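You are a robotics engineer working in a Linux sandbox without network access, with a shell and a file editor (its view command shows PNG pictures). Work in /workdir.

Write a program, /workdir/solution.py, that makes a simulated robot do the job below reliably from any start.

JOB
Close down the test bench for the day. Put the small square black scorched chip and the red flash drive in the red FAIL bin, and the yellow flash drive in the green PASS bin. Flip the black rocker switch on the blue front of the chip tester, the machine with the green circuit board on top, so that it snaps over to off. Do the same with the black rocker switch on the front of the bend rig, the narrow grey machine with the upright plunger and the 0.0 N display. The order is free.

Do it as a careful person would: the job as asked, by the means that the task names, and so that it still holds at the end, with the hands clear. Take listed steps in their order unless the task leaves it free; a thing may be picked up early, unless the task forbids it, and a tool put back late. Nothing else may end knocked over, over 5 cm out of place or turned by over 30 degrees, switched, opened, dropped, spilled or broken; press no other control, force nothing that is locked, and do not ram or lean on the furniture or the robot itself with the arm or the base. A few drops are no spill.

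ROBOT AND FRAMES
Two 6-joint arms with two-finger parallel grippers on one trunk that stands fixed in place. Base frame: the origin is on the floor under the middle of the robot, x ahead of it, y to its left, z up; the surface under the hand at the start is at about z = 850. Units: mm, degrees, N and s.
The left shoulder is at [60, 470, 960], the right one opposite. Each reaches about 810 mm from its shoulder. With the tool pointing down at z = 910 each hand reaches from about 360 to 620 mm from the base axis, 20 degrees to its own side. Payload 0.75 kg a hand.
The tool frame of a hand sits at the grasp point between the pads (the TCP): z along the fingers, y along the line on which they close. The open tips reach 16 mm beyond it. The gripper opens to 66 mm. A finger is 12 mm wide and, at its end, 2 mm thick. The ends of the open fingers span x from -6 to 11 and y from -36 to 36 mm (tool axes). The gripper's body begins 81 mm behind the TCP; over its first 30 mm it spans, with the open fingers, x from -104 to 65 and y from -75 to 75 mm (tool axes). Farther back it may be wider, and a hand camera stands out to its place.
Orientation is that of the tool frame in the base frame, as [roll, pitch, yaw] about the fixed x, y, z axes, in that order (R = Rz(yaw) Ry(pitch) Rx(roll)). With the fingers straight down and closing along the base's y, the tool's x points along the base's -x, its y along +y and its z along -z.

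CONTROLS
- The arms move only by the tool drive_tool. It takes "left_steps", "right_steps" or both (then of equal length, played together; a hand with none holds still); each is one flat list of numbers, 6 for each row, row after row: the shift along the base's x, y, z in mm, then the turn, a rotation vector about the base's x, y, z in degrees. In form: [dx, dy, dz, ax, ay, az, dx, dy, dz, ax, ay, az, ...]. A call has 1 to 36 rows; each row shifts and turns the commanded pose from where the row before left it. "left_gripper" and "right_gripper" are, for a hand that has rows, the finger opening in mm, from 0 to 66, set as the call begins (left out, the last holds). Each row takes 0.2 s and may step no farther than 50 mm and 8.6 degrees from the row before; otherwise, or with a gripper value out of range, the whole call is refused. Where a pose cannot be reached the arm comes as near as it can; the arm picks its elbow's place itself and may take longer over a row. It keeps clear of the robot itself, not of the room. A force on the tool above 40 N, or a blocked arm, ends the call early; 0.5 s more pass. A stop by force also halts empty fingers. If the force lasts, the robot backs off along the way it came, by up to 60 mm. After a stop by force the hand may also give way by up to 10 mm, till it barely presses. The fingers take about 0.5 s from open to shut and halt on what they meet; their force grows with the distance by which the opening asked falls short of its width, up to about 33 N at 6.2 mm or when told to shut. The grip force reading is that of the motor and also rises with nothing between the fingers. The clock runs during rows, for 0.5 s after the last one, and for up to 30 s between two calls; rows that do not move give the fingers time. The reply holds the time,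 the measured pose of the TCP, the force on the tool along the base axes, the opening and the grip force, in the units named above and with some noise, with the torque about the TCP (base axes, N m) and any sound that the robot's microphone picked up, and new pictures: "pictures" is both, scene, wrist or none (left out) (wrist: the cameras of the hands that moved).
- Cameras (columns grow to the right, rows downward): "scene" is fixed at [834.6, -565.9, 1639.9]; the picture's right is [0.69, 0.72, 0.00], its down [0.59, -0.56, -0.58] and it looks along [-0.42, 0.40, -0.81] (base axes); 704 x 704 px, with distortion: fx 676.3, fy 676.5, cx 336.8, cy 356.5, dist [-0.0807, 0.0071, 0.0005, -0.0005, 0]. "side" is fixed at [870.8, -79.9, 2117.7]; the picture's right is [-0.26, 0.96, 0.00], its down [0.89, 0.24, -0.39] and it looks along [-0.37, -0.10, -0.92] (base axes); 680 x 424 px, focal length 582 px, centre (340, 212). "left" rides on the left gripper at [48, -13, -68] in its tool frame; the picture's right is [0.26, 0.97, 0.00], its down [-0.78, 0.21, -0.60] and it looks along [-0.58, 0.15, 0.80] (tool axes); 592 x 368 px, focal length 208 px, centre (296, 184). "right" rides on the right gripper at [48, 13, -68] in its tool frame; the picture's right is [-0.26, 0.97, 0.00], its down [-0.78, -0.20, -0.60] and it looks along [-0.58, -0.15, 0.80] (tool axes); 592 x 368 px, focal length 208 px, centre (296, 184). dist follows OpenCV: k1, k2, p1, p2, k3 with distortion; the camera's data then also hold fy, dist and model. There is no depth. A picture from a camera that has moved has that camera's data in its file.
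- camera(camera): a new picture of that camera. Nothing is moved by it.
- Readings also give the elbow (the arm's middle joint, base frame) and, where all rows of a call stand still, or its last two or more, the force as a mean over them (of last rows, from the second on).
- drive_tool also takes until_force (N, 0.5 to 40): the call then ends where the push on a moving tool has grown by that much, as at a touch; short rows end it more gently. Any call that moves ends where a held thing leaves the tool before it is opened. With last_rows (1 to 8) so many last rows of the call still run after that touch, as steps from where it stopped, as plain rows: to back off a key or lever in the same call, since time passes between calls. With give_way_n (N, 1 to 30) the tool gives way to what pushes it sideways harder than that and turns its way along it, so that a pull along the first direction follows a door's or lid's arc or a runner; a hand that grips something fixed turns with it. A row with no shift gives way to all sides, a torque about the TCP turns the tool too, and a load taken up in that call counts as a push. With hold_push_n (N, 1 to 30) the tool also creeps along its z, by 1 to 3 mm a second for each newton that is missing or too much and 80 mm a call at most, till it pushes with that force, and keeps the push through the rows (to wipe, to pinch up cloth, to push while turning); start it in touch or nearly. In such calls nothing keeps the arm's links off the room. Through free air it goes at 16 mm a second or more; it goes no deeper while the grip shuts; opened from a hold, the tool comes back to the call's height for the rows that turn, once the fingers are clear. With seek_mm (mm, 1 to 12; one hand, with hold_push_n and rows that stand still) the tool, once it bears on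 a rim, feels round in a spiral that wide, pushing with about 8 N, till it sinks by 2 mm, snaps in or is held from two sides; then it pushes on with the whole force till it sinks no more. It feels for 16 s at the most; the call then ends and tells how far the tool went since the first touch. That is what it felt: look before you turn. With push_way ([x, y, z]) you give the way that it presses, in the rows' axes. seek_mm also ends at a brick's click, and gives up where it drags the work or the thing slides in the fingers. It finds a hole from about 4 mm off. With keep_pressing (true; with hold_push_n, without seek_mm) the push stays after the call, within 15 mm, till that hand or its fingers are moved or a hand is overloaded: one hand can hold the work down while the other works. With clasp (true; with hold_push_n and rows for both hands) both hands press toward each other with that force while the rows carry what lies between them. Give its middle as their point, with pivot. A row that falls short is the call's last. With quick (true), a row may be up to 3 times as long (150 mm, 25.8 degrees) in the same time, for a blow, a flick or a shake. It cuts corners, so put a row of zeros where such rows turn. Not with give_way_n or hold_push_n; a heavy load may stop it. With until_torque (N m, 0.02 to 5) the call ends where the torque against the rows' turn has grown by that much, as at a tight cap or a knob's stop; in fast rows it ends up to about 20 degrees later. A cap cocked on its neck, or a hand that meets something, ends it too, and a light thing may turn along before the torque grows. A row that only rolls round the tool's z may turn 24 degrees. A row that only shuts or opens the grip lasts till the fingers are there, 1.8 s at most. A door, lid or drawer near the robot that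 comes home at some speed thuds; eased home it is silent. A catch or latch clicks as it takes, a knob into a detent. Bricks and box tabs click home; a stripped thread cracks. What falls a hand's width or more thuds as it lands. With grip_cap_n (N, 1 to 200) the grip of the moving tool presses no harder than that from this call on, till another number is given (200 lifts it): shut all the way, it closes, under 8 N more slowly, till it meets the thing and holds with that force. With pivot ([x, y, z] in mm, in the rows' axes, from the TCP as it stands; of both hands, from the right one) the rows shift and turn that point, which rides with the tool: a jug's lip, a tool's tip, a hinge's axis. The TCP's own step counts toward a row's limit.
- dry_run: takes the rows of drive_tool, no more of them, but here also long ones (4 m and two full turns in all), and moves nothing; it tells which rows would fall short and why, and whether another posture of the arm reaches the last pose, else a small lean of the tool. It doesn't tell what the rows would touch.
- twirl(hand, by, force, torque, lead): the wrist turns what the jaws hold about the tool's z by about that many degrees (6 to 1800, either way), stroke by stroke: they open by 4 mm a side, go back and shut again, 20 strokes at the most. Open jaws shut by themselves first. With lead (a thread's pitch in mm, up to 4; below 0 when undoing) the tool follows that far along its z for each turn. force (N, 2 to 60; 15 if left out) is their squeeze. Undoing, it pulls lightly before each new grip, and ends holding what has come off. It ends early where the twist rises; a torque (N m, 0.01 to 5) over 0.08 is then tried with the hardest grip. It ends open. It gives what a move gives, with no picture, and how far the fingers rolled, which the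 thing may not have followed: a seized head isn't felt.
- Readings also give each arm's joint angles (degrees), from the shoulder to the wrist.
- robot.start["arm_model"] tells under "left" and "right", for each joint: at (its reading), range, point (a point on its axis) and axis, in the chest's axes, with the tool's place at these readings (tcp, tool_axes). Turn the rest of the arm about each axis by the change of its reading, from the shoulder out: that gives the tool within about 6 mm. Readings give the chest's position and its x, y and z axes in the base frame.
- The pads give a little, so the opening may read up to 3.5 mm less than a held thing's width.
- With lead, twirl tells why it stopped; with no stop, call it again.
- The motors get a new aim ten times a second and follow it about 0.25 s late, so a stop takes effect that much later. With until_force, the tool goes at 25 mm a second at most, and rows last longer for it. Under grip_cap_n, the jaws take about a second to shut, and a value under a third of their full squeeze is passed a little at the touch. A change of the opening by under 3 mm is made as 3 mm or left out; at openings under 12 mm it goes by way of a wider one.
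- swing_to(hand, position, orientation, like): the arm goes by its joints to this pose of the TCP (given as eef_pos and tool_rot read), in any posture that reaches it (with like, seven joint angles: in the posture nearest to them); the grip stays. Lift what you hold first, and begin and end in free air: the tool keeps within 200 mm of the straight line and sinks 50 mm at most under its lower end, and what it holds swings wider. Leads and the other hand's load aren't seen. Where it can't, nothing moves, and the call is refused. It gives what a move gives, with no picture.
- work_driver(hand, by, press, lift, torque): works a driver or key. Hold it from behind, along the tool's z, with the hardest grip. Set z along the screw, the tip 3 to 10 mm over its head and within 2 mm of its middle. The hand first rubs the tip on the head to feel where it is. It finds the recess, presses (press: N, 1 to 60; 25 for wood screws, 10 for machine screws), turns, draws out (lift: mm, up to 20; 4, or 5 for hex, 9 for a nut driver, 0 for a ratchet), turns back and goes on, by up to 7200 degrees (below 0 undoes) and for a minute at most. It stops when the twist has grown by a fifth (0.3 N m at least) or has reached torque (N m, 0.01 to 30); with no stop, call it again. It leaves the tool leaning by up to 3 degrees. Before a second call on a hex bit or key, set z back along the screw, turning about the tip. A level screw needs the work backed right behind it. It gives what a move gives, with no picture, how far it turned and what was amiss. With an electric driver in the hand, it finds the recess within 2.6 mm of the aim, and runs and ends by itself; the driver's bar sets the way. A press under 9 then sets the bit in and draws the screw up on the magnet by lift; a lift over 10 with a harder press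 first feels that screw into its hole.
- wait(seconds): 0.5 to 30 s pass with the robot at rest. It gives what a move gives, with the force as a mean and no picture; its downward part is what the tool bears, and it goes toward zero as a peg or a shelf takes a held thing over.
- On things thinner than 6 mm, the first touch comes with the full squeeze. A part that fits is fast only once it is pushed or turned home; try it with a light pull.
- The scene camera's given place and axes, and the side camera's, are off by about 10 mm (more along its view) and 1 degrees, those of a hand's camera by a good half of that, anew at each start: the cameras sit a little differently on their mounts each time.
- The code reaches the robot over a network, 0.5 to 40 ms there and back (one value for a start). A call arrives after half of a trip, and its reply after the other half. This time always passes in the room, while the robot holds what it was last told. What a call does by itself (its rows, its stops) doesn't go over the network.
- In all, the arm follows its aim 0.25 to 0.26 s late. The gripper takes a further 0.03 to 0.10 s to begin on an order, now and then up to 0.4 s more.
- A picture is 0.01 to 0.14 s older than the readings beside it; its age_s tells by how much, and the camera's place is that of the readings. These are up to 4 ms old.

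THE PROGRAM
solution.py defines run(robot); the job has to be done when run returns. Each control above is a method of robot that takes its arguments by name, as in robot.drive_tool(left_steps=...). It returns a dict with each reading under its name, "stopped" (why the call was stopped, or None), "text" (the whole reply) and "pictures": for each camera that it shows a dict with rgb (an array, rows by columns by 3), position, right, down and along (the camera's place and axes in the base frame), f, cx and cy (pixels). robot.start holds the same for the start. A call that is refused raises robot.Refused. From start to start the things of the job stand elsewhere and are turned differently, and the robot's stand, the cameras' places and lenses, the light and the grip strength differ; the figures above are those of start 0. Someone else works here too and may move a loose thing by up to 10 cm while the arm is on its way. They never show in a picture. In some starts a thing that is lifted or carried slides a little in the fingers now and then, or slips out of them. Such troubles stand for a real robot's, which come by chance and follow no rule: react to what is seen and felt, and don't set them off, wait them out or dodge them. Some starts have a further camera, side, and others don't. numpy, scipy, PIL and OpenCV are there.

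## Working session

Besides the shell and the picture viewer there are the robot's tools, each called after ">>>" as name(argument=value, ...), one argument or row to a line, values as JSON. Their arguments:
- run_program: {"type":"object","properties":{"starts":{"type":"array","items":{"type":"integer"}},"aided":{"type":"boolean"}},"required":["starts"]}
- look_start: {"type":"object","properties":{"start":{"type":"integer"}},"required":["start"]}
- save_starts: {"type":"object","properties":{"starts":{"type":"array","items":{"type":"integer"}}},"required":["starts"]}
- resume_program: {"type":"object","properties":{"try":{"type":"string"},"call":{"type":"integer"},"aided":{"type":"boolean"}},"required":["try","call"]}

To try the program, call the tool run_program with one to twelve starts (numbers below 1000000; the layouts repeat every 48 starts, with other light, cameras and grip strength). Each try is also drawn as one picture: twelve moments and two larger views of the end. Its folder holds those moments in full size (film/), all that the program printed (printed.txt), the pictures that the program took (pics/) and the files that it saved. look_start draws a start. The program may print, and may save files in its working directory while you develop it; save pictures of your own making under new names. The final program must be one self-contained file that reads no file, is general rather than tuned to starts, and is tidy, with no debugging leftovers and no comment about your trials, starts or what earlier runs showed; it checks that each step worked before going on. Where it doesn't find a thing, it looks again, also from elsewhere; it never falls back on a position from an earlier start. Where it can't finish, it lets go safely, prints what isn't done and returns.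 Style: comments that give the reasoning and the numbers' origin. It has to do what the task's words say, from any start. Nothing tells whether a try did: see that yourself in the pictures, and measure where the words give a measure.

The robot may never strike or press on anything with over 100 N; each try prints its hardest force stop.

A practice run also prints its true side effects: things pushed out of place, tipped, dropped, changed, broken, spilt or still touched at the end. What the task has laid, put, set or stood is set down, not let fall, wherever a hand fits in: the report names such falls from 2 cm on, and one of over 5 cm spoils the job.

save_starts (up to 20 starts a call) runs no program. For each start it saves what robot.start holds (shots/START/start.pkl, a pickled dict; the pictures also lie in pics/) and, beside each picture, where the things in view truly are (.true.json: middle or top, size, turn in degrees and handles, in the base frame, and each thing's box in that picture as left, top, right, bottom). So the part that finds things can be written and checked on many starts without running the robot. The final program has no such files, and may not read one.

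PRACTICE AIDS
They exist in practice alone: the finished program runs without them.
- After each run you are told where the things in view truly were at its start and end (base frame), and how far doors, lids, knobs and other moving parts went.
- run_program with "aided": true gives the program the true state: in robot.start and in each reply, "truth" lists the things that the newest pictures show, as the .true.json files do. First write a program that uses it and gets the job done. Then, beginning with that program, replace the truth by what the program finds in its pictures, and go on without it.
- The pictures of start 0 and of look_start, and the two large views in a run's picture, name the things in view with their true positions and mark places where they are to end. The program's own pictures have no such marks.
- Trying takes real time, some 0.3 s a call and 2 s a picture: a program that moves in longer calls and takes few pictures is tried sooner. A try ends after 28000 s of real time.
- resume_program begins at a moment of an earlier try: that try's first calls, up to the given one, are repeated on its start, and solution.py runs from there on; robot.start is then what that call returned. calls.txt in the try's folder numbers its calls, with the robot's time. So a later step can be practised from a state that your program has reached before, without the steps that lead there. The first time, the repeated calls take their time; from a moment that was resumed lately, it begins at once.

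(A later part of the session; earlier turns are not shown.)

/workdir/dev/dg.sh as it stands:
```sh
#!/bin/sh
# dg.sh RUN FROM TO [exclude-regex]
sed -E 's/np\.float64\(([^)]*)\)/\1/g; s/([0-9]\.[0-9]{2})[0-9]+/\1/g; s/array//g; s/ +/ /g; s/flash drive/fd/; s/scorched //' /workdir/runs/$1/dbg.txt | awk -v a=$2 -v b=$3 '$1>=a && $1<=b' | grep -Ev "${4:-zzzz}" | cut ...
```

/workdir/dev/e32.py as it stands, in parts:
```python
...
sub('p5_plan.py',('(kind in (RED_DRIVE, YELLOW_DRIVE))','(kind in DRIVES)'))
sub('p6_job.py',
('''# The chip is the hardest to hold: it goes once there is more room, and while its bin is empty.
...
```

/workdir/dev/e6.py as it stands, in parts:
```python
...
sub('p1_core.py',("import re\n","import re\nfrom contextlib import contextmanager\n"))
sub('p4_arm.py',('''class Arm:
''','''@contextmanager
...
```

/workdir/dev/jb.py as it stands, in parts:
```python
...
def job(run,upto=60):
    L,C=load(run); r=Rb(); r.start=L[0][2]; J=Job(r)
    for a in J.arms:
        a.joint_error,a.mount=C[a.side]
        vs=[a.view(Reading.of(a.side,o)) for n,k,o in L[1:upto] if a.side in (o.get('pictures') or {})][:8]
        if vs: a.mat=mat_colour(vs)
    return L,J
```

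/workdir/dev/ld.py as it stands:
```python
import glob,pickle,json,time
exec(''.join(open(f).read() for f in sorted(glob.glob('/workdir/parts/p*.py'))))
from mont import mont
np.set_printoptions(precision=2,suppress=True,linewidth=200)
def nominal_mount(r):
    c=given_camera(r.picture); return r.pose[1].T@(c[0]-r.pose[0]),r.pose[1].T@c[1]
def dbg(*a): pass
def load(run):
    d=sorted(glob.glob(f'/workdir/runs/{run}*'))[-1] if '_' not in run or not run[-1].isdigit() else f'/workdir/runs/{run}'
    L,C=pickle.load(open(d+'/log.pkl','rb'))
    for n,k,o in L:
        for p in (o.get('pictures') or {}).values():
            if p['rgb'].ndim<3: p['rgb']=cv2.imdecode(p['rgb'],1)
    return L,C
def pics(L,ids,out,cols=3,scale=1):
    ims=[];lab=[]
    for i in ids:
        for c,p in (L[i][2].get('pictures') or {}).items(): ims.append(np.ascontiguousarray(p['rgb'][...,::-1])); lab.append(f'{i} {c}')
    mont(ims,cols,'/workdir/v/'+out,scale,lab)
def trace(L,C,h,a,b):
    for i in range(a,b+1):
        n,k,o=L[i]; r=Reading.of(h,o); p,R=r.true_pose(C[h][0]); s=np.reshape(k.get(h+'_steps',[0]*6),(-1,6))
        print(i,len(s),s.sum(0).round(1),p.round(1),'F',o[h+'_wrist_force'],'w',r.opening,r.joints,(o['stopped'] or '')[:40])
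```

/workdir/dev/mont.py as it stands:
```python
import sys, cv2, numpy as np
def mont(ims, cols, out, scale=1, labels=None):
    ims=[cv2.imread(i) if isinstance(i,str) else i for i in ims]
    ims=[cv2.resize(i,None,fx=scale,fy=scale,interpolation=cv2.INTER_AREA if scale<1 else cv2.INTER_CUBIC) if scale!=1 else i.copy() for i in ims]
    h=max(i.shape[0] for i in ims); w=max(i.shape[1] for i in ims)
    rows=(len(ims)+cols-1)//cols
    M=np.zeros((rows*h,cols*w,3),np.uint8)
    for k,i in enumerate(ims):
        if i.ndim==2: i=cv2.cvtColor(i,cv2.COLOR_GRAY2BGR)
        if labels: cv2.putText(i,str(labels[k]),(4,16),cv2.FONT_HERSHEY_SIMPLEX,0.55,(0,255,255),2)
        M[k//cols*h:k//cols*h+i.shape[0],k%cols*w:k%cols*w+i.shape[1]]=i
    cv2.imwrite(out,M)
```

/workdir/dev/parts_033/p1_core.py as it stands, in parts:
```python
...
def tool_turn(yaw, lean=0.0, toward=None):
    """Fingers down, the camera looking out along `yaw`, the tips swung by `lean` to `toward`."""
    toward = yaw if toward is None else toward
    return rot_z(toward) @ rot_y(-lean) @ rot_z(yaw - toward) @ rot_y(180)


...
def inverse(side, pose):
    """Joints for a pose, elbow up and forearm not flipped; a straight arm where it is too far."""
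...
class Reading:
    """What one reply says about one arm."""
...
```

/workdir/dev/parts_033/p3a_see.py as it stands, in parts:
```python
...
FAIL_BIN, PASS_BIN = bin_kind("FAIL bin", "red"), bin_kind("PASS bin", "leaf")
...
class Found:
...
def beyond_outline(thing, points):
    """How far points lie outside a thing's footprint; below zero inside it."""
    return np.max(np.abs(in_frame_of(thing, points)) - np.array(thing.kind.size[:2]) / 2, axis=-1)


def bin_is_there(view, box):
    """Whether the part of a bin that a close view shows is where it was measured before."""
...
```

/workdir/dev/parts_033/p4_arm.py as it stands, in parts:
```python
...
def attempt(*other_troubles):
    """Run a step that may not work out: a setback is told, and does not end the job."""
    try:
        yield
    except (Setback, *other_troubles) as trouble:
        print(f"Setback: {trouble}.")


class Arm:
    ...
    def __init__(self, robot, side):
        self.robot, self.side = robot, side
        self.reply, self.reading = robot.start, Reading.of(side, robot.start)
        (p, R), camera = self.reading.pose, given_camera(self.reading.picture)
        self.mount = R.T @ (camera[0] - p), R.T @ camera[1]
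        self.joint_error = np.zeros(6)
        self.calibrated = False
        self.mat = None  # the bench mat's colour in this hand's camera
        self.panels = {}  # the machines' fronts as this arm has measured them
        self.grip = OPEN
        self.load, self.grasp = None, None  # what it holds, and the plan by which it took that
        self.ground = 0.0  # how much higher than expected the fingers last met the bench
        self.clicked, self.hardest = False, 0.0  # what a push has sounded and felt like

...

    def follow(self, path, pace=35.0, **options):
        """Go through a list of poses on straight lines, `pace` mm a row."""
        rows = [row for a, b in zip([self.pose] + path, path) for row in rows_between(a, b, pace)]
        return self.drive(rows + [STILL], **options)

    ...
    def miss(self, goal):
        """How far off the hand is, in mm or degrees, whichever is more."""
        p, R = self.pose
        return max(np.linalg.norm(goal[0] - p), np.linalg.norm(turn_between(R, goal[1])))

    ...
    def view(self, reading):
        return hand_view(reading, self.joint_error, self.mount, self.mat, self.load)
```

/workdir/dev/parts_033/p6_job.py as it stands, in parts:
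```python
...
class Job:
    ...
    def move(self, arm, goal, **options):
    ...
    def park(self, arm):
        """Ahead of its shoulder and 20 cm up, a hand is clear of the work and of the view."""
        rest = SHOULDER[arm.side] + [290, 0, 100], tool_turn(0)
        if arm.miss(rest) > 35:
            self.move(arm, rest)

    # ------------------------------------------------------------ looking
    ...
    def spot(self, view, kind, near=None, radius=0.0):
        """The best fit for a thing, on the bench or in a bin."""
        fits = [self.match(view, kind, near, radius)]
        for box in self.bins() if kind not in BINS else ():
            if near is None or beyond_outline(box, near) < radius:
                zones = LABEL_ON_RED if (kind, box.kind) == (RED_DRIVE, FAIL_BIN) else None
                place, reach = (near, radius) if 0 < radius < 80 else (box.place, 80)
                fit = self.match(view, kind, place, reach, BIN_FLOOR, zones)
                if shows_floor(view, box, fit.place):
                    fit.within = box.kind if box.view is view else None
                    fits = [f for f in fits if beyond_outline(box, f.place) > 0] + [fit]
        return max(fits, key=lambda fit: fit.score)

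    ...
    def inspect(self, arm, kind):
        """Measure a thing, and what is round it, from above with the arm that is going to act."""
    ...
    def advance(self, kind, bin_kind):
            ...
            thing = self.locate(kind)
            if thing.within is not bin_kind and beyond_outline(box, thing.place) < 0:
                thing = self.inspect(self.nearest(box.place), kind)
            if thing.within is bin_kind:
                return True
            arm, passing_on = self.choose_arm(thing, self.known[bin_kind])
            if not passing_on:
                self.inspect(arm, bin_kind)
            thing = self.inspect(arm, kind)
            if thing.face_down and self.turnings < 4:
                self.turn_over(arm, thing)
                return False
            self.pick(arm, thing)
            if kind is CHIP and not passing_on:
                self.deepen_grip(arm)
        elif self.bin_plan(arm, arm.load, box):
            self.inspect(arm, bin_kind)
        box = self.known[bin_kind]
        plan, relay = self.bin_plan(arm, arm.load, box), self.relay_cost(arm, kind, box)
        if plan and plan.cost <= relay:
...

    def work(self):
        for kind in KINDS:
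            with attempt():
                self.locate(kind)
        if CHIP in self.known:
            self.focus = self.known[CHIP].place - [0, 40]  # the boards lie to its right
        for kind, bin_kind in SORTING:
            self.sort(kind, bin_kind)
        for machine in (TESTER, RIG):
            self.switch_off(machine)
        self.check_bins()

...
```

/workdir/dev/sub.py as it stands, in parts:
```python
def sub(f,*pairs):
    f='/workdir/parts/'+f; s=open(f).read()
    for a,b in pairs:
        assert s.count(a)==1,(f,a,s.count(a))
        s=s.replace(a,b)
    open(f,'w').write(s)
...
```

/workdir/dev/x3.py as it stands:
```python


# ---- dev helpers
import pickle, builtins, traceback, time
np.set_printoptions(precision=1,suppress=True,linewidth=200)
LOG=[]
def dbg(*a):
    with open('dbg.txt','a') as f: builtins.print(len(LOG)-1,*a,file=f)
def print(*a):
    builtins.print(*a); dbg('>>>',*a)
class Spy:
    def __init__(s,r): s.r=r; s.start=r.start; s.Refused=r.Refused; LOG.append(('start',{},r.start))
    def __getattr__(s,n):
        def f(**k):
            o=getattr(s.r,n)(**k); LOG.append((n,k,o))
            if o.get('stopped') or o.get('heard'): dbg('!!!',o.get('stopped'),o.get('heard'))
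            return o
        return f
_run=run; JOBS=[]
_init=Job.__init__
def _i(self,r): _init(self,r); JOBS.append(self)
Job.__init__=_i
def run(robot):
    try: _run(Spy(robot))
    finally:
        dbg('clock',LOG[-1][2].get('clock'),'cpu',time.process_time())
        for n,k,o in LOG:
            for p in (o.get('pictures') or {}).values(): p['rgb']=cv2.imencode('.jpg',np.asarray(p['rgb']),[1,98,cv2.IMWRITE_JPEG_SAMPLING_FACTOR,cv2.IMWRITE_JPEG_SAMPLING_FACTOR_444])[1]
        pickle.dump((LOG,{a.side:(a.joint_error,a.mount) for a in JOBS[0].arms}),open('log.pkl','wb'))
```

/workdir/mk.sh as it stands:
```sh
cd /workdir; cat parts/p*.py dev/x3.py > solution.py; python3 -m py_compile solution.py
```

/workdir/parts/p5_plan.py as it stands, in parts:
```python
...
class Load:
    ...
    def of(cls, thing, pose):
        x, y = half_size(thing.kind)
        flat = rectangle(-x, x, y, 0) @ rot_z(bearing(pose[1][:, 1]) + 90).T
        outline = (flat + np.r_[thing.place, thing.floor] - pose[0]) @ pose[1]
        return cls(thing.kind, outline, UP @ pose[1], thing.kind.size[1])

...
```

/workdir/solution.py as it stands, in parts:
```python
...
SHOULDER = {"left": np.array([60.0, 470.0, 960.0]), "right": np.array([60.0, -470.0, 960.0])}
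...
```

```bash
cd /workdir/dev && cat > t_x.py <<'E'
from ld import *
L,C=load('034_start62')
for h in ('left','right'): trace(L,C,h,0,7)
for i in (2,3,4): print(L[i][2]['stopped'])
print(L[0][2]['left_elbow'],L[0][2]['right_elbow'])
pics(L,[0],'a.png',2,0.8)
L,C=load('034_start65'); trace(L,C,'right',40,44); trace(L,C,'right',121,126)
for i in list(range(37,45))+[52,57,58,59,60,64]:
    print(i,[(t['name'][:5],t['centre'],t.get('yaw'),t.get('tilt')) for t in L[i][2]['truth'] if t['name'] in('scorched chip','flash drive')])
for i in list(range(121,127))+[150,151,152]:
    print(i,[(t['name'][:5],t['centre'],t.get('yaw'),t.get('tilt')) for t in L[i][2]['truth'] if t['name'] in('scorched chip','flash drive')])
E
python3 t_x.py; grep -n 'no room' -B8 -A8 ../runs/034_start60/dbg.txt | cut -c1-150
```

```text
0 1 [0 0 0 0 0 0] [ 325.3  359.3 1061.4] F [-0.1, 0.1, 0.2] w 66.0 [-24.1 -13.5 103.9   0.1  90.2 -24. ] 
1 5 [ 29.  116.4  -3.9  -0.3  -0.5   0. ] [ 347.8  476.4 1058.4] F [-9.0, -0.2, -5.2] w 66.0 [ -0.1 -13.5 104.4  -0.   89.6  -0. ] 
2 1 [0 0 0 0 0 0] [ 348.6  476.5 1058.6] F [0.8, -0.3, -0.1] w 66.0 [ -0.  -13.5 104.4  -0.   89.4   0.1] stopped in row 2 (right hand): the force
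3 1 [0 0 0 0 0 0] [ 348.6  476.5 1058.6] F [0.1, -1.3, -0.5] w 66.0 [ -0.  -13.5 104.4  -0.   89.4   0.1] stopped in row 1 (right hand): the force
4 1 [0 0 0 0 0 0] [ 348.6  476.5 1058.6] F [0.4, -0.7, 0.0] w 66.0 [ -0.  -13.5 104.4  -0.   89.4   0.1] stopped in row 1 (right hand): the force
5 1 [0 0 0 0 0 0] [ 348.6  476.5 1058.6] F [-0.2, -0.4, 0.4] w 66.0 [ -0.  -13.5 104.4  -0.   89.4   0.1] 
123-161    see red flash drive [ 439.5 -466.9] 135 0.89 FAIL bin
124-163    see FAIL bin [ 438.5 -467.5] 20 0.86 None
125-163    see scorched chip [ 467.8 -438.2] 21 0.58 FAIL bin
126-163    see red flash drive [ 438.9 -466.9] 134 0.93 FAIL bin
127-165    see scorched chip [ 468.8 -437.2] 22 0.83 None
128-165    see red flash drive [ 438.7 -465. ] 135 0.93 None
129-165 slide [-30.2 -30.2] 34.20210333839218 [ 471.1 -436.4  872. ] [  4.7  19.  101.5   0.   59.5 -14.9]
130-174 slid [-28.3 -26.9  -0. ] [13.5, 2.6, 9.5]
131:175 >>> Setback: the right hand had no room to take the scorched chip.
132-178    see FAIL bin [ 439. -468.] 21 0.83 None
133-178    see scorched chip [ 441.8 -464.2] 29 0.64 FAIL bin
134-178    see red flash drive [ 421. -480.] 114 0.88 FAIL bin
135-180    see PASS bin [351. -21.] 20 0.81 None
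136-180    see yellow flash drive [353.1 -21.1] 87 0.79 PASS bin
137-181 >>> The bench is closed down.
138-181 clock 278.3 cpu 28.312353878Traceback (most recent call last):
  File "/workdir/dev/t_x.py", line 3, in <module>
    for h in ('left','right'): trace(L,C,h,0,7)
                               ~~~~~^^^^^^^^^^^
  File "/workdir/dev/ld.py", line 22, in trace
    n,k,o=L[i]; r=Reading.of(h,o); p,R=r.true_pose(C[h][0]); s=np.reshape(k.get(h+'_steps',[0]*6),(-1,6))
                  ~~~~~~~~~~^^^^^
  File "<string>", line 169, in of
KeyError: 'left_joint angles'
```

View /workdir/v/a.png

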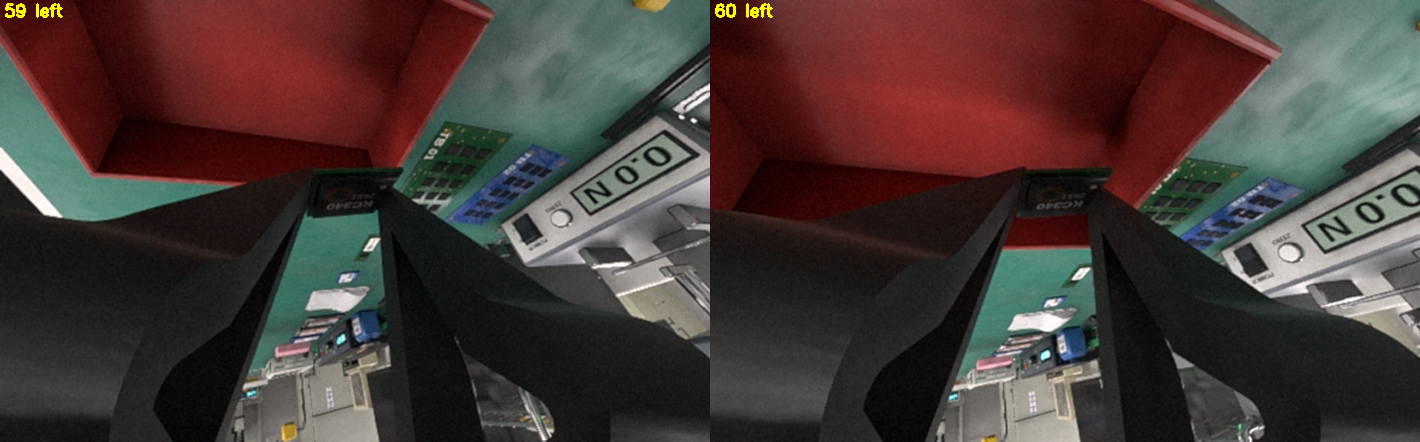

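```bash
cd /workdir/dev && sed -i "s/trace(L,C,h,0,7)/trace(L,C,h,0,5)/; s/for h in ('left','right'): trace/for h in ('right',): trace/" t_x.py && sed -i "s/L\[i\]\[2\]\['truth'\]/L[i][2].get('truth',[])/" t_x.py && python3 t_x.py; sh dg.sh 034_start60 155 166
```

```text
0 1 [0 0 0 0 0 0] [ 288.3   31.2 1002.1] F [-0.2, 0.4, -2.6] w 66.0 [ 65.5  55.4  11.    0.  115.   65.4] 
1 1 [0 0 0 0 0 0] [ 288.1   30.8 1009.1] F [0.1, 1.0, 4.1] w 66.0 [ 65.5  54.9  10.5   0.  115.2  65.4] 
2 16 [  61.7 -501.2   57.9    1.3   -0.5   -0. ] [286.9  14.3 994.1] F [13.6, 27.7, 16.8] w 66.0 [ 64.9  57.8   8.    0.  121.2  64.6] stopped in row 2 (right hand): the force
3 16 [  63.1 -484.3   65.9    6.3   -2.9   -0.4] [286.7   7.7 991.2] F [1.7, 3.0, 1.8] w 66.0 [ 64.6  58.1   8.3   0.  122.9  64.3] stopped in row 1 (right hand): the force
4 16 [  63.3 -477.7   68.8    8.4   -4.    -0.6] [283.8  -2.9 979.9] F [14.0, 30.7, 16.0] w 66.0 [ 64.4  59.7   8.1   0.  126.3  63.9] stopped in row 1 (right hand): the force
5 16 [  66.2 -467.1   80.1   12.7   -6.1   -1.1] [ 349.3 -468.  1063.5] F [1.3, 1.4, -8.7] w 66.0 [ -1.3 -12.6 103.1   2.4  90.6  -1.4] 
stopped in row 2 (right hand): the force on the tool passed its limit at 40 N (the readings are from after the stop); the commanded pose is now the measured one
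stopped in row 1 (right hand): the force on the tool passed its limit at 40 N (the readings are from after the stop); the commanded pose is now the measured one
stopped in row 1 (right hand): the force on the tool passed its limit at 40 N (the readings are from after the stop); the commanded pose is now the measured one
[48.9, 475.0, 1265.9] [175.8, -215.0, 1081.1]
40 4 [-65.7  74.   -2.3   0.5   1.9  18.4] [ 520.4 -144.3  916.2] F [25.7, 18.1, 1.6] w 25.9 [35.5 41.2 54.5 -1.2 80.   5.5] 
41 1 [0. 0. 0. 0. 0. 0.] [ 520.4 -144.3  916.2] F [25.1, 18.0, 1.5] w 25.9 [35.5 41.2 54.5 -1.2 80.   5.5] 
42 4 [  1.1  -2.8 -28.5  -0.5   0.2  -0.1] [ 521.2 -145.9  899.7] F [14.1, 10.5, 3.5] w 25.9 [35.3 41.1 57.9 -1.2 76.   5.3] 
43 6 [  0.3  -1.2 -24.6  -0.9   0.8  -0.1] [ 523.  -146.6  886.5] F [-4.6, -2.6, -1.3] w 0.0 [35.1 42.1 58.7 -1.1 74.5  5.3] stopped in row 6 (right hand): the held 
44 3 [0. 0. 0. 0. 0. 0.] [ 523.3 -147.1  886.5] F [0.6, -0.4, -0.6] w 0.0 [35.1 42.1 58.7 -1.2 74.5  5.2] 
121 1 [0. 0. 0. 0. 0. 0.] [ 295.8 -129.7  867.1] F [3.4, 4.4, 14.1] w 43.1 [ 53.3  15.4 108.5   4.8  50.6  21.1] 
122 4 [0. 0. 0. 0. 0. 0.] [ 296.8 -130.   865.9] F [3.6, 2.7, 9.9] w 18.3 [ 53.2  15.5 108.8   4.8  50.   21. ] 
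123 7 [-1.5 -8.6 80.2  0.   0.   0. ] [ 291.7 -140.2  926.7] F [0.1, 0.1, -10.5] w 18.2 [ 52.7   9.4 104.2   4.5  63.2  21.2] 
124 3 [ 0.1 -1.8 20.6  0.   0.   0. ] [ 291.  -142.1  947.4] F [-0.5, 1.0, -8.9] w 18.2 [ 52.6   7.6 102.4   4.4  66.7  21.5] 
125 11 [  43.2 -293.9    2.8   -7.5   -2.7   39.4] [ 334.2 -378.3  960.7] F [-3.1, -2.0, -2.5] w 0.0 [ 17.4 -11.7 122.2   1.   68.9 -44.4] stopped in row 9 (right hand): the held 
126 3 [0. 0. 0. 0. 0. 0.] [ 334.2 -378.3  960.7] F [-3.2, -1.6, -1.8] w 0.0 [ 17.4 -11.7 122.2   1.   68.9 -44.4] 
37 [('flash', [292.0, -126.0, 855.0], 27.0, 0), ('flash', [506.0, -153.0, 855.0], -152.0, 0), ('scorc', [587.0, -222.0, 852.0], 99.0, 0)]
38 [('flash', [292.0, -126.0, 855.0], 27.0, 0), ('flash', [506.0, -153.0, 855.0], -152.0, 0), ('scorc', [574.0, -227.0, 861.0], 99.0, 2)]
39 [('flash', [292.0, -126.0, 855.0], 27.0, 0), ('flash', [506.0, -153.0, 855.0], -152.0, 0), ('scorc', [573.0, -226.0, 900.0], 99.0, 2)]
40 [('flash', [292.0, -126.0, 855.0], 27.0, 0), ('flash', [506.0, -153.0, 855.0], -152.0, 0), ('scorc', [509.0, -149.0, 904.0], 118.0, 3)]
41 [('flash', [292.0, -126.0, 855.0], 27.0, 0), ('flash', [506.0, -153.0, 855.0], -152.0, 0), ('scorc', [509.0, -149.0, 904.0], 118.0, 3)]
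42 [('flash', [292.0, -126.0, 855.0], 27.0, 0), ('flash', [506.0, -153.0, 855.0], -152.0, 0), ('scorc', [510.0, -150.0, 887.0], 118.0, 2)]
43 [('flash', [292.0, -126.0, 855.0], 27.0, 0), ('flash', [506.0, -153.0, 855.0], -152.0, 0), ('scorc', [520.0, -168.0, 857.0], 118.0, 23)]
44 [('flash', [292.0, -126.0, 855.0], 27.0, 0), ('flash', [506.0, -153.0, 855.0], -152.0, 0), ('scorc', [520.0, -168.0, 857.0], 118.0, 23)]
52 [('flash', [292.0, -126.0, 855.0], 27.0, 0), ('flash', [506.0, -153.0, 855.0], -152.0, 0), ('scorc', [520.0, -168.0, 857.0], 118.0, 23)]
57 [('flash', [292.0, -126.0, 855.0], 27.0, 0), ('flash', [506.0, -153.0, 855.0], -152.0, 0), ('scorc', [520.0, -168.0, 857.0], 118.0, 23)]
58 [('flash', [292.0, -126.0, 855.0], 27.0, 0), ('flash', [506.0, -153.0, 855.0], -152.0, 0), ('scorc', [520.0, -168.0, 857.0], 118.0, 23)]
59 [('flash', [292.0, -126.0, 855.0], 27.0, 0), ('flash', [506.0, -153.0, 855.0], -152.0, 0), ('scorc', [521.0, -171.0, 852.0], 118.0, 0)]
60 [('flash', [292.0, -126.0, 855.0], 27.0, 0), ('flash', [506.0, -153.0, 855.0], -152.0, 0), ('scorc', [521.0, -171.0, 852.0], 118.0, 0)]
64 [('flash', [292.0, -126.0, 855.0], 27.0, 0), ('flash', [506.0, -153.0, 855.0], -152.0, 0), ('scorc', [521.0, -171.0, 852.0], 118.0, 0)]
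121 [('flash', [292.0, -126.0, 855.0], 27.0, 0), ('flash', [506.0, -152.0, 855.0], -153.0, 0), ('scorc', [372.0, -418.0, 855.0], -83.0, 0)]
122 [('flash', [293.0, -127.0, 855.0], 26.0, 2), ('flash', [506.0, -152.0, 855.0], -153.0, 0), ('scorc', [372.0, -418.0, 855.0], -83.0, 0)]
123 [('flash', [288.0, -139.0, 916.0], 27.0, 3), ('flash', [506.0, -152.0, 855.0], -153.0, 0), ('scorc', [372.0, -418.0, 855.0], -83.0, 0)]
124 [('flash', [287.0, -140.0, 936.0], 27.0, 3), ('flash', [506.0, -152.0, 855.0], -153.0, 0), ('scorc', [372.0, -418.0, 855.0], -83.0, 0)]
125 [('flash', [352.0, -339.0, 855.0], 58.0, 0), ('flash', [506.0, -152.0, 855.0], -153.0, 0), ('scorc', [372.0, -418.0, 855.0], -83.0, 0)]
126 [('flash', [352.0, -339.0, 855.0], 58.0, 0), ('flash', [506.0, -152.0, 855.0], -153.0, 0), ('scorc', [372.0, -418.0, 855.0], -83.0, 0)]
150 [('flash', [346.0, -436.0, 877.0], 6.0, 26), ('flash', [506.0, -152.0, 855.0], -153.0, 0), ('scorc', [372.0, -418.0, 855.0], -83.0, 0)]
151 [('flash', [350.0, -439.0, 858.0], -16.0, 4), ('flash', [506.0, -152.0, 855.0], -153.0, 0), ('scorc', [372.0, -418.0, 855.0], -83.0, 0)]
152 [('flash', [350.0, -439.0, 858.0], -16.0, 4), ('flash', [506.0, -152.0, 855.0], -153.0, 0), ('scorc', [372.0, -418.0, 855.0], -83.0, 0)]
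155 display 0.41 0.00 True
157 see FAIL bin [ 439.5 -467.5] 20 0.84 None
157 see chip [ 467.8 -437.8] 23 0.59 FAIL bin
157 see red fd [ 439.1 -466.4] 135 0.94 FAIL bin
159 see chip [ 468.8 -437.8] 23 0.85 None
159 see red fd [ 438.5 -465.5] 135 0.93 None
161 see FAIL bin [ 439. -468.] 21 0.81 None
161 see chip [ 468. -438.5] 22 0.72 FAIL bin
161 see red fd [ 439.5 -466.9] 135 0.89 FAIL bin
163 see FAIL bin [ 438.5 -467.5] 20 0.86 None
163 see chip [ 467.8 -438.2] 21 0.58 FAIL bin
163 see red fd [ 438.9 -466.9] 134 0.93 FAIL bin
165 see chip [ 468.8 -437.2] 22 0.83 None
165 see red fd [ 438.7 -465. ] 135 0.93 None
165 slide [-30.2 -30.2] 34.20 [ 471.1 -436.4 872. ] [ 4.7 19. 101.5 0. 59.5 -14.9]
```

View /workdir/v/a.png

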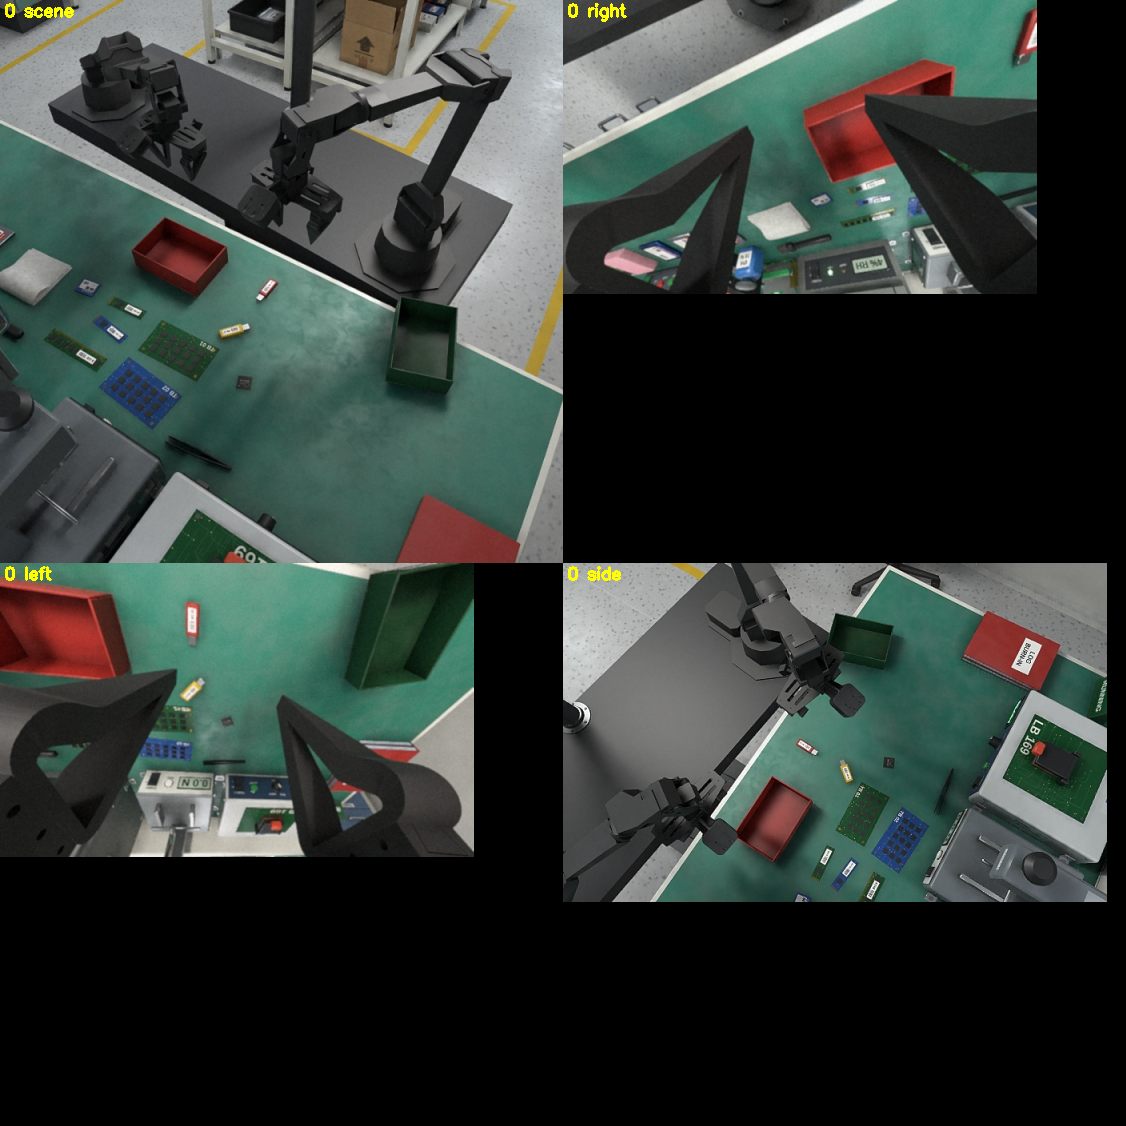

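```bash
cd /workdir && cat > dev/x10.py <<'E'

def run(robot):
    for side in ('left','right'):
        print(side, robot.start[side+'_joint angles'])
        r=robot.swing_to(hand=side, position=(SHOULDER[side]+[290,0,100]).tolist(), orientation=[180,0,180], like=[0,-13,0,104,0,90,0])
        print(r['stopped'], r['clock'], r[side+'_joint angles'], r[side+'_eef_pos'], r[side+'_tool_rot'], r[side+'_grip_width'], r.get('pictures'))
E
sh mk.sh && cat dev/x10.py >> solution.py
```

```text
(no output)
```

>>> run_program(
  starts=[62,0],
  aided=true,
)

```text
start 62: the program ran to its end; ended at 4 s after 2 calls; force stops 0; side effects: none; picture: runs/035_start62/film.png
truly, at the start (base frame, mm): chip tester power switch middle [705.0, 467.0, 888.0], turned to 7.0 degrees (shut -7.0, open 7.0); bend rig power switch middle [727.0, 235.0, 883.0], turned to 7.0 degrees (shut -7.0, open 7.0); flash drive middle [331.0, 301.0, 855.0], turned 4.0 degrees; fail bin middle [381.0, 117.0, 875.0], turned 6.0 degrees; flash drive middle [444.0, 311.0, 855.0], turned 147.0 degrees; pass bin middle [265.0, 611.0, 875.0], turned -67.0 degrees; scorched chip middle [515.0, 393.0, 852.0], turned 120.0 degrees; flash module middle [531.0, 107.0, 851.0], turned -80.0 degrees; memory card middle [545.0, 8.0, 852.0], turned -75.0 degrees; test board middle [537.0, 253.0, 852.0], turned -82.0 degrees; flash module middle [585.0, 117.0, 851.0], turned -91.0 degrees; cleanroom wiper middle [591.0, -103.0, 853.0], its own corners [[530.0, -58.0, 851.0], [529.0, -64.0, 851.0], [534.0, -65.0, 852.0], [540.0, -61.0, 854.0]], 30% lying open; test board middle [642.0, 258.0, 852.0], turned -89.0 degrees; plastic tweezers middle [663.0, 416.0, 854.0], turned -77.0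 degrees; memory module middle [657.0, 99.0, 852.0], turned -83.0 degrees; chip tester start button middle [704.0, 511.0, 899.0], slid to -0.0 (shut 0.0, open 2.0)
truly, at the end (base frame, mm): chip tester power switch middle [705.0, 467.0, 888.0], turned to 7.0 degrees (shut -7.0, open 7.0); bend rig power switch middle [727.0, 235.0, 883.0], turned to 7.0 degrees (shut -7.0, open 7.0); flash drive middle [331.0, 301.0, 855.0], turned 4.0 degrees; fail bin middle [381.0, 117.0, 875.0], turned 6.0 degrees; flash drive middle [444.0, 311.0, 855.0], turned 147.0 degrees; pass bin middle [265.0, 611.0, 875.0], turned -67.0 degrees; scorched chip middle [515.0, 393.0, 852.0], turned 120.0 degrees; solid-state drive middle [619.0, -472.0, 855.0], turned 5.0 degrees; solid-state drive middle [609.0, -368.0, 855.0], turned 4.0 degrees; test board middle [537.0, 253.0, 852.0], turned -82.0 degrees; antistatic foam pad middle [630.0, -592.0, 863.0]; solid-state drive middle [600.0, -263.0, 855.0], turned 7.0 degrees; plastic tweezers middle [663.0, 416.0, 854.0], turned -77.0 degrees; chip tester start button middle [704.0, 511.0, 899.0], slid to -0.0 (shut 0.0, open 2.0); drive copier mode dial middle [708.0, -446.0, 891.0], turned to -60.0 degrees (shut -60.0, open 60.0); chip tester test dial middle [689.0, 576.0, 894.0], turned to -30.0 degrees (shut -30.0, open 30.0)
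truly, parts that move: chip tester power switch turns from -7 (shut) to 7 (open) degrees: 7 at the start, 7 to 7 on the way, 7 at the end; bend rig power switch turns from -7 (shut) to 7 (open) degrees: 7 at the start, 7 to 7 on the way, 7 at the end; chip tester start button slides from 0 (shut) to 2 (open) mm: -0 at the start, -0 to -0 on the way, -0 at the end; chip tester test dial turns from -30 (shut) to 30 (open) degrees: -30 at the start, -30 to -30 on the way, -30 at the end; drive copier start button slides from 0 (shut) to 2 (open) mm: -0 at the start, -0 to -0 on the way, -0 at the end; drive copier mode dial turns from -60 (shut) to 60 (open) degrees: -60 at the start, -60 to -60 on the way, -60 at the end
left [24.1, -13.5, 0.0, 103.9, -0.1, 90.2, 24.0]
None 1.2 [0.4, -13.3, 0.0, 104.4, -0.2, 88.8, 0.3] [349.3, 468.4, 1059.5] [179.8, 0.1, 179.9] 66.0 {}
right [65.5, 55.4, 0.0, 11.0, 0.0, 115.0, 65.4]
None 3.8 [0.3, -11.5, 0.0, 104.1, 0.0, 89.1, 0.2] [352.1, -468.8, 1052.6] [-180.0, -1.7, 180.0] 66.0 {}

start 0: the program ran to its end; ended at 3 s after 2 calls; force stops 0; side effects: none; picture: runs/035_start0/film.png
truly, at the start (base frame, mm): chip tester power switch middle [739.0, -152.0, 888.0], turned to 7.0 degrees (shut -7.0, open 7.0); bend rig power switch middle [755.0, -385.0, 883.0], turned to 7.0 degrees (shut -7.0, open 7.0); flash drive middle [282.0, -280.0, 855.0], turned 124.0 degrees; fail bin middle [398.0, -372.0, 875.0], turned -160.0 degrees; flash drive middle [476.0, -247.0, 855.0], turned -8.0 degrees; pass bin middle [323.0, 10.0, 875.0], turned 142.0 degrees; scorched chip middle [562.0, -230.0, 852.0], turned -172.0 degrees; flash module middle [555.0, -495.0, 851.0], turned -81.0 degrees; test board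 middle [565.0, -349.0, 852.0], turned -83.0 degrees; flash module middle [609.0, -486.0, 851.0], turned -92.0 degrees; memory card middle [567.0, -594.0, 852.0], turned -76.0 degrees; test bench drives drawer middle [372.0, -155.0, 667.0], slid to 0.0 (shut 0.0, open 380.0); test board middle [670.0, -347.0, 852.0], turned -90.0 degrees; memory module middle [681.0, -506.0, 852.0], turned -84.0 degrees; bend rig zero button middle [754.0, -343.0, 894.0], slid to -0.0 (shut 0.0, open 2.0); cleanroom wiper middle [611.0, -720.0, 853.0], its own corners [[551.0, -673.0, 851.0], [550.0, -679.0, 851.0], [555.0, -680.0, 852.0], [561.0, -676.0, 854.0]], 30% lying open
truly, at the end (base frame, mm): chip tester power switch middle [739.0, -152.0, 888.0], turned to 7.0 degrees (shut -7.0, open 7.0); bend rig power switch middle [755.0, -385.0, 883.0], turned to 7.0 degrees (shut -7.0, open 7.0); flash drive middle [282.0, -280.0, 855.0], turned 124.0 degrees; fail bin middle [398.0, -372.0, 875.0], turned -160.0 degrees; flash drive middle [476.0, -247.0, 855.0], turned -8.0 degrees; pass bin middle [323.0, 10.0, 875.0], turned 142.0 degrees; scorched chip middle [562.0, -230.0, 852.0], turned -172.0 degrees; flash module middle [555.0, -495.0, 851.0], turned -81.0 degrees; test board middle [565.0, -349.0, 852.0], turned -83.0 degrees; memory card middle [567.0, -594.0, 852.0], turned -76.0 degrees; flash module middle [609.0, -486.0, 851.0], turned -92.0 degrees; memory module middle [681.0, -506.0, 852.0], turned -84.0 degrees; test board middle [670.0, -347.0, 852.0], turned -90.0 degrees; cleanroom wiper middle [611.0, -720.0, 853.0], its own corners [[551.0, -673.0, 851.0], [550.0, -679.0, 851.0], [555.0, -680.0, 852.0], [561.0, -676.0, 854.0]], 30% lying open; log book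 middle [641.0, 215.0, 874.0], turned -84.0 degrees; log book middle [641.0, 215.0, 858.0], turned -83.0 degrees
truly, parts that move: chip tester power switch turns from -7 (shut) to 7 (open) degrees: 7 at the start, 7 to 7 on the way, 7 at the end; bend rig power switch turns from -7 (shut) to 7 (open) degrees: 7 at the start, 7 to 7 on the way, 7 at the end; test bench drives drawer slides from 0 (shut) to 380 (open) mm: 0 at the start, 0 to 0 on the way, 0 at the end; bend rig zero button slides from 0 (shut) to 2 (open) mm: -0 at the start, -0 to -0 on the way, -0 at the end
left [65.4, 53.3, 0.0, 13.7, 0.0, 113.8, 65.3]
None 2.5 [0.1, -11.5, 0.0, 104.1, 0.1, 89.0, 0.2] [352.7, 469.2, 1052.7] [-179.9, -1.6, -179.9] 66.0 {}
right [5.6, -5.5, 0.0, 92.5, 0.0, 93.8, 5.5]
None 3.5 [0.4, -11.5, 0.0, 103.9, 0.0, 89.2, 0.2] [352.7, -468.1, 1053.7] [-180.0, -1.6, -179.9] 66.0 {}
```

```bash
cd /workdir/dev && cat > e35.py <<'E'
from sub import *
sub('p4_arm.py',
('''        self.joint_error = np.zeros(6)
''','''        # Ahead of its shoulder and 20 cm up, a hand is clear of the work and of the view.
        self.rest = SHOULDER[side] + [290, 0, 100], tool_turn(0)
        self.joint_error = np.zeros(6)
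'''),
('''    def follow(self, path''','''    def swing_to_rest(self):
        """An arm may start with a straight elbow, where friction reads as 40 N and stops any move
        along a line. By its joints it gets away."""
        joints = np.insert(inverse(self.side, self.rest), 2, 0)
        self.reply = self.robot.swing_to(hand=self.side, position=self.rest[0].tolist(),
                                         orientation=[180, 0, 180], like=joints.tolist())
        self.reading = Reading.of(self.side, self.reply)

    def follow(self, path'''))
sub('p6_job.py',
('''        """Ahead of its shoulder and 20 cm up, a hand is clear of the work and of the view."""
        rest = SHOULDER[arm.side] + [290, 0, 100], tool_turn(0)
        if arm.miss(rest) > 35:
            self.move(arm, rest)
''','''        if arm.miss(arm.rest) > 35:
            self.move(arm, arm.rest)
'''),
('''    def work(self):
''','''    def work(self):
        for arm in self.arms:
            with attempt(self.robot.Refused):
                arm.swing_to_rest()
'''),
('''box.kind if box.view is view else None''','''box.kind if box.view is view or bin_is_there(view, box) else None'''),
('''            thing = self.inspect(arm, kind)
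            if thing.face_down''','''            thing = self.inspect(arm, kind)
            if beyond_outline(self.known[bin_kind], thing.place) < -5:  # it is in there after all
                return thing.within is bin_kind
            if thing.face_down'''))
E
python3 e35.py
cat > t_x.py <<'E'
from jb import *
L,J=job('034_start60'); a=J.arms[1]
for i in (157,159,161,163,165):
    v=a.view(Reading.of('right',L[i][2])); box=Found(FAIL_BIN,np.array([439,-467.5]),20,1)
    print(i,bin_is_there(v,box),[bin_is_there(v,replace(box,place=box.place+d)) for d in ([30,0],[0,30],[-30,0],[0,-30])])
pics(L,[157,159],'a.png',2,1.2)
E
python3 t_x.py
```

```text
157 True [np.False_, np.False_, np.False_, np.False_]
159 True [np.True_, np.False_, np.False_, np.False_]
161 True [np.False_, np.False_, np.False_, np.False_]
163 True [np.False_, np.False_, np.False_, np.False_]
165 True [np.True_, np.False_, np.False_, np.False_]
```

View /workdir/v/a.png

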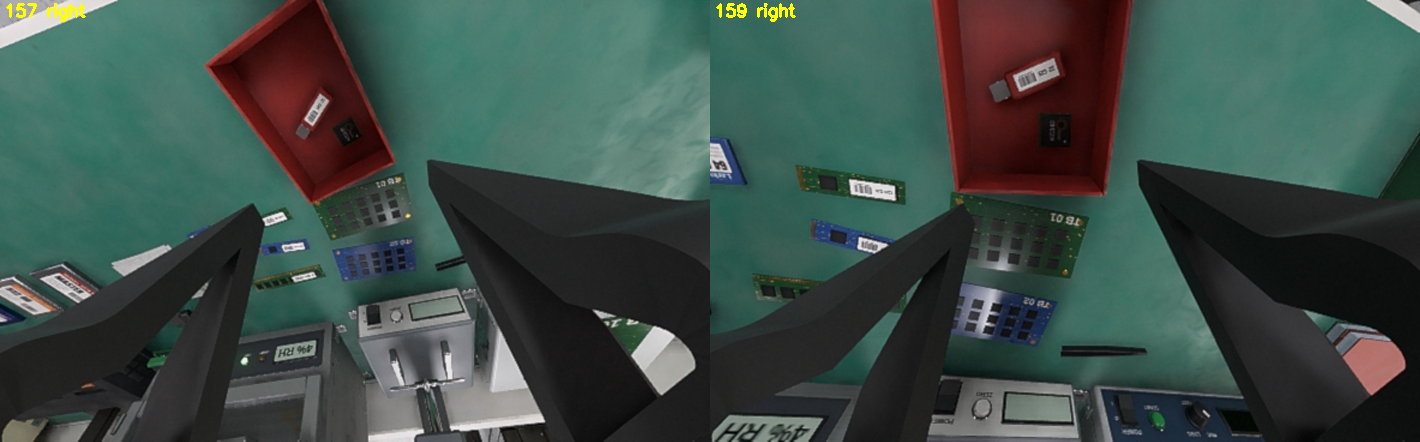

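```bash
cd /workdir && sh mk.sh
```

```text
(no output)
```

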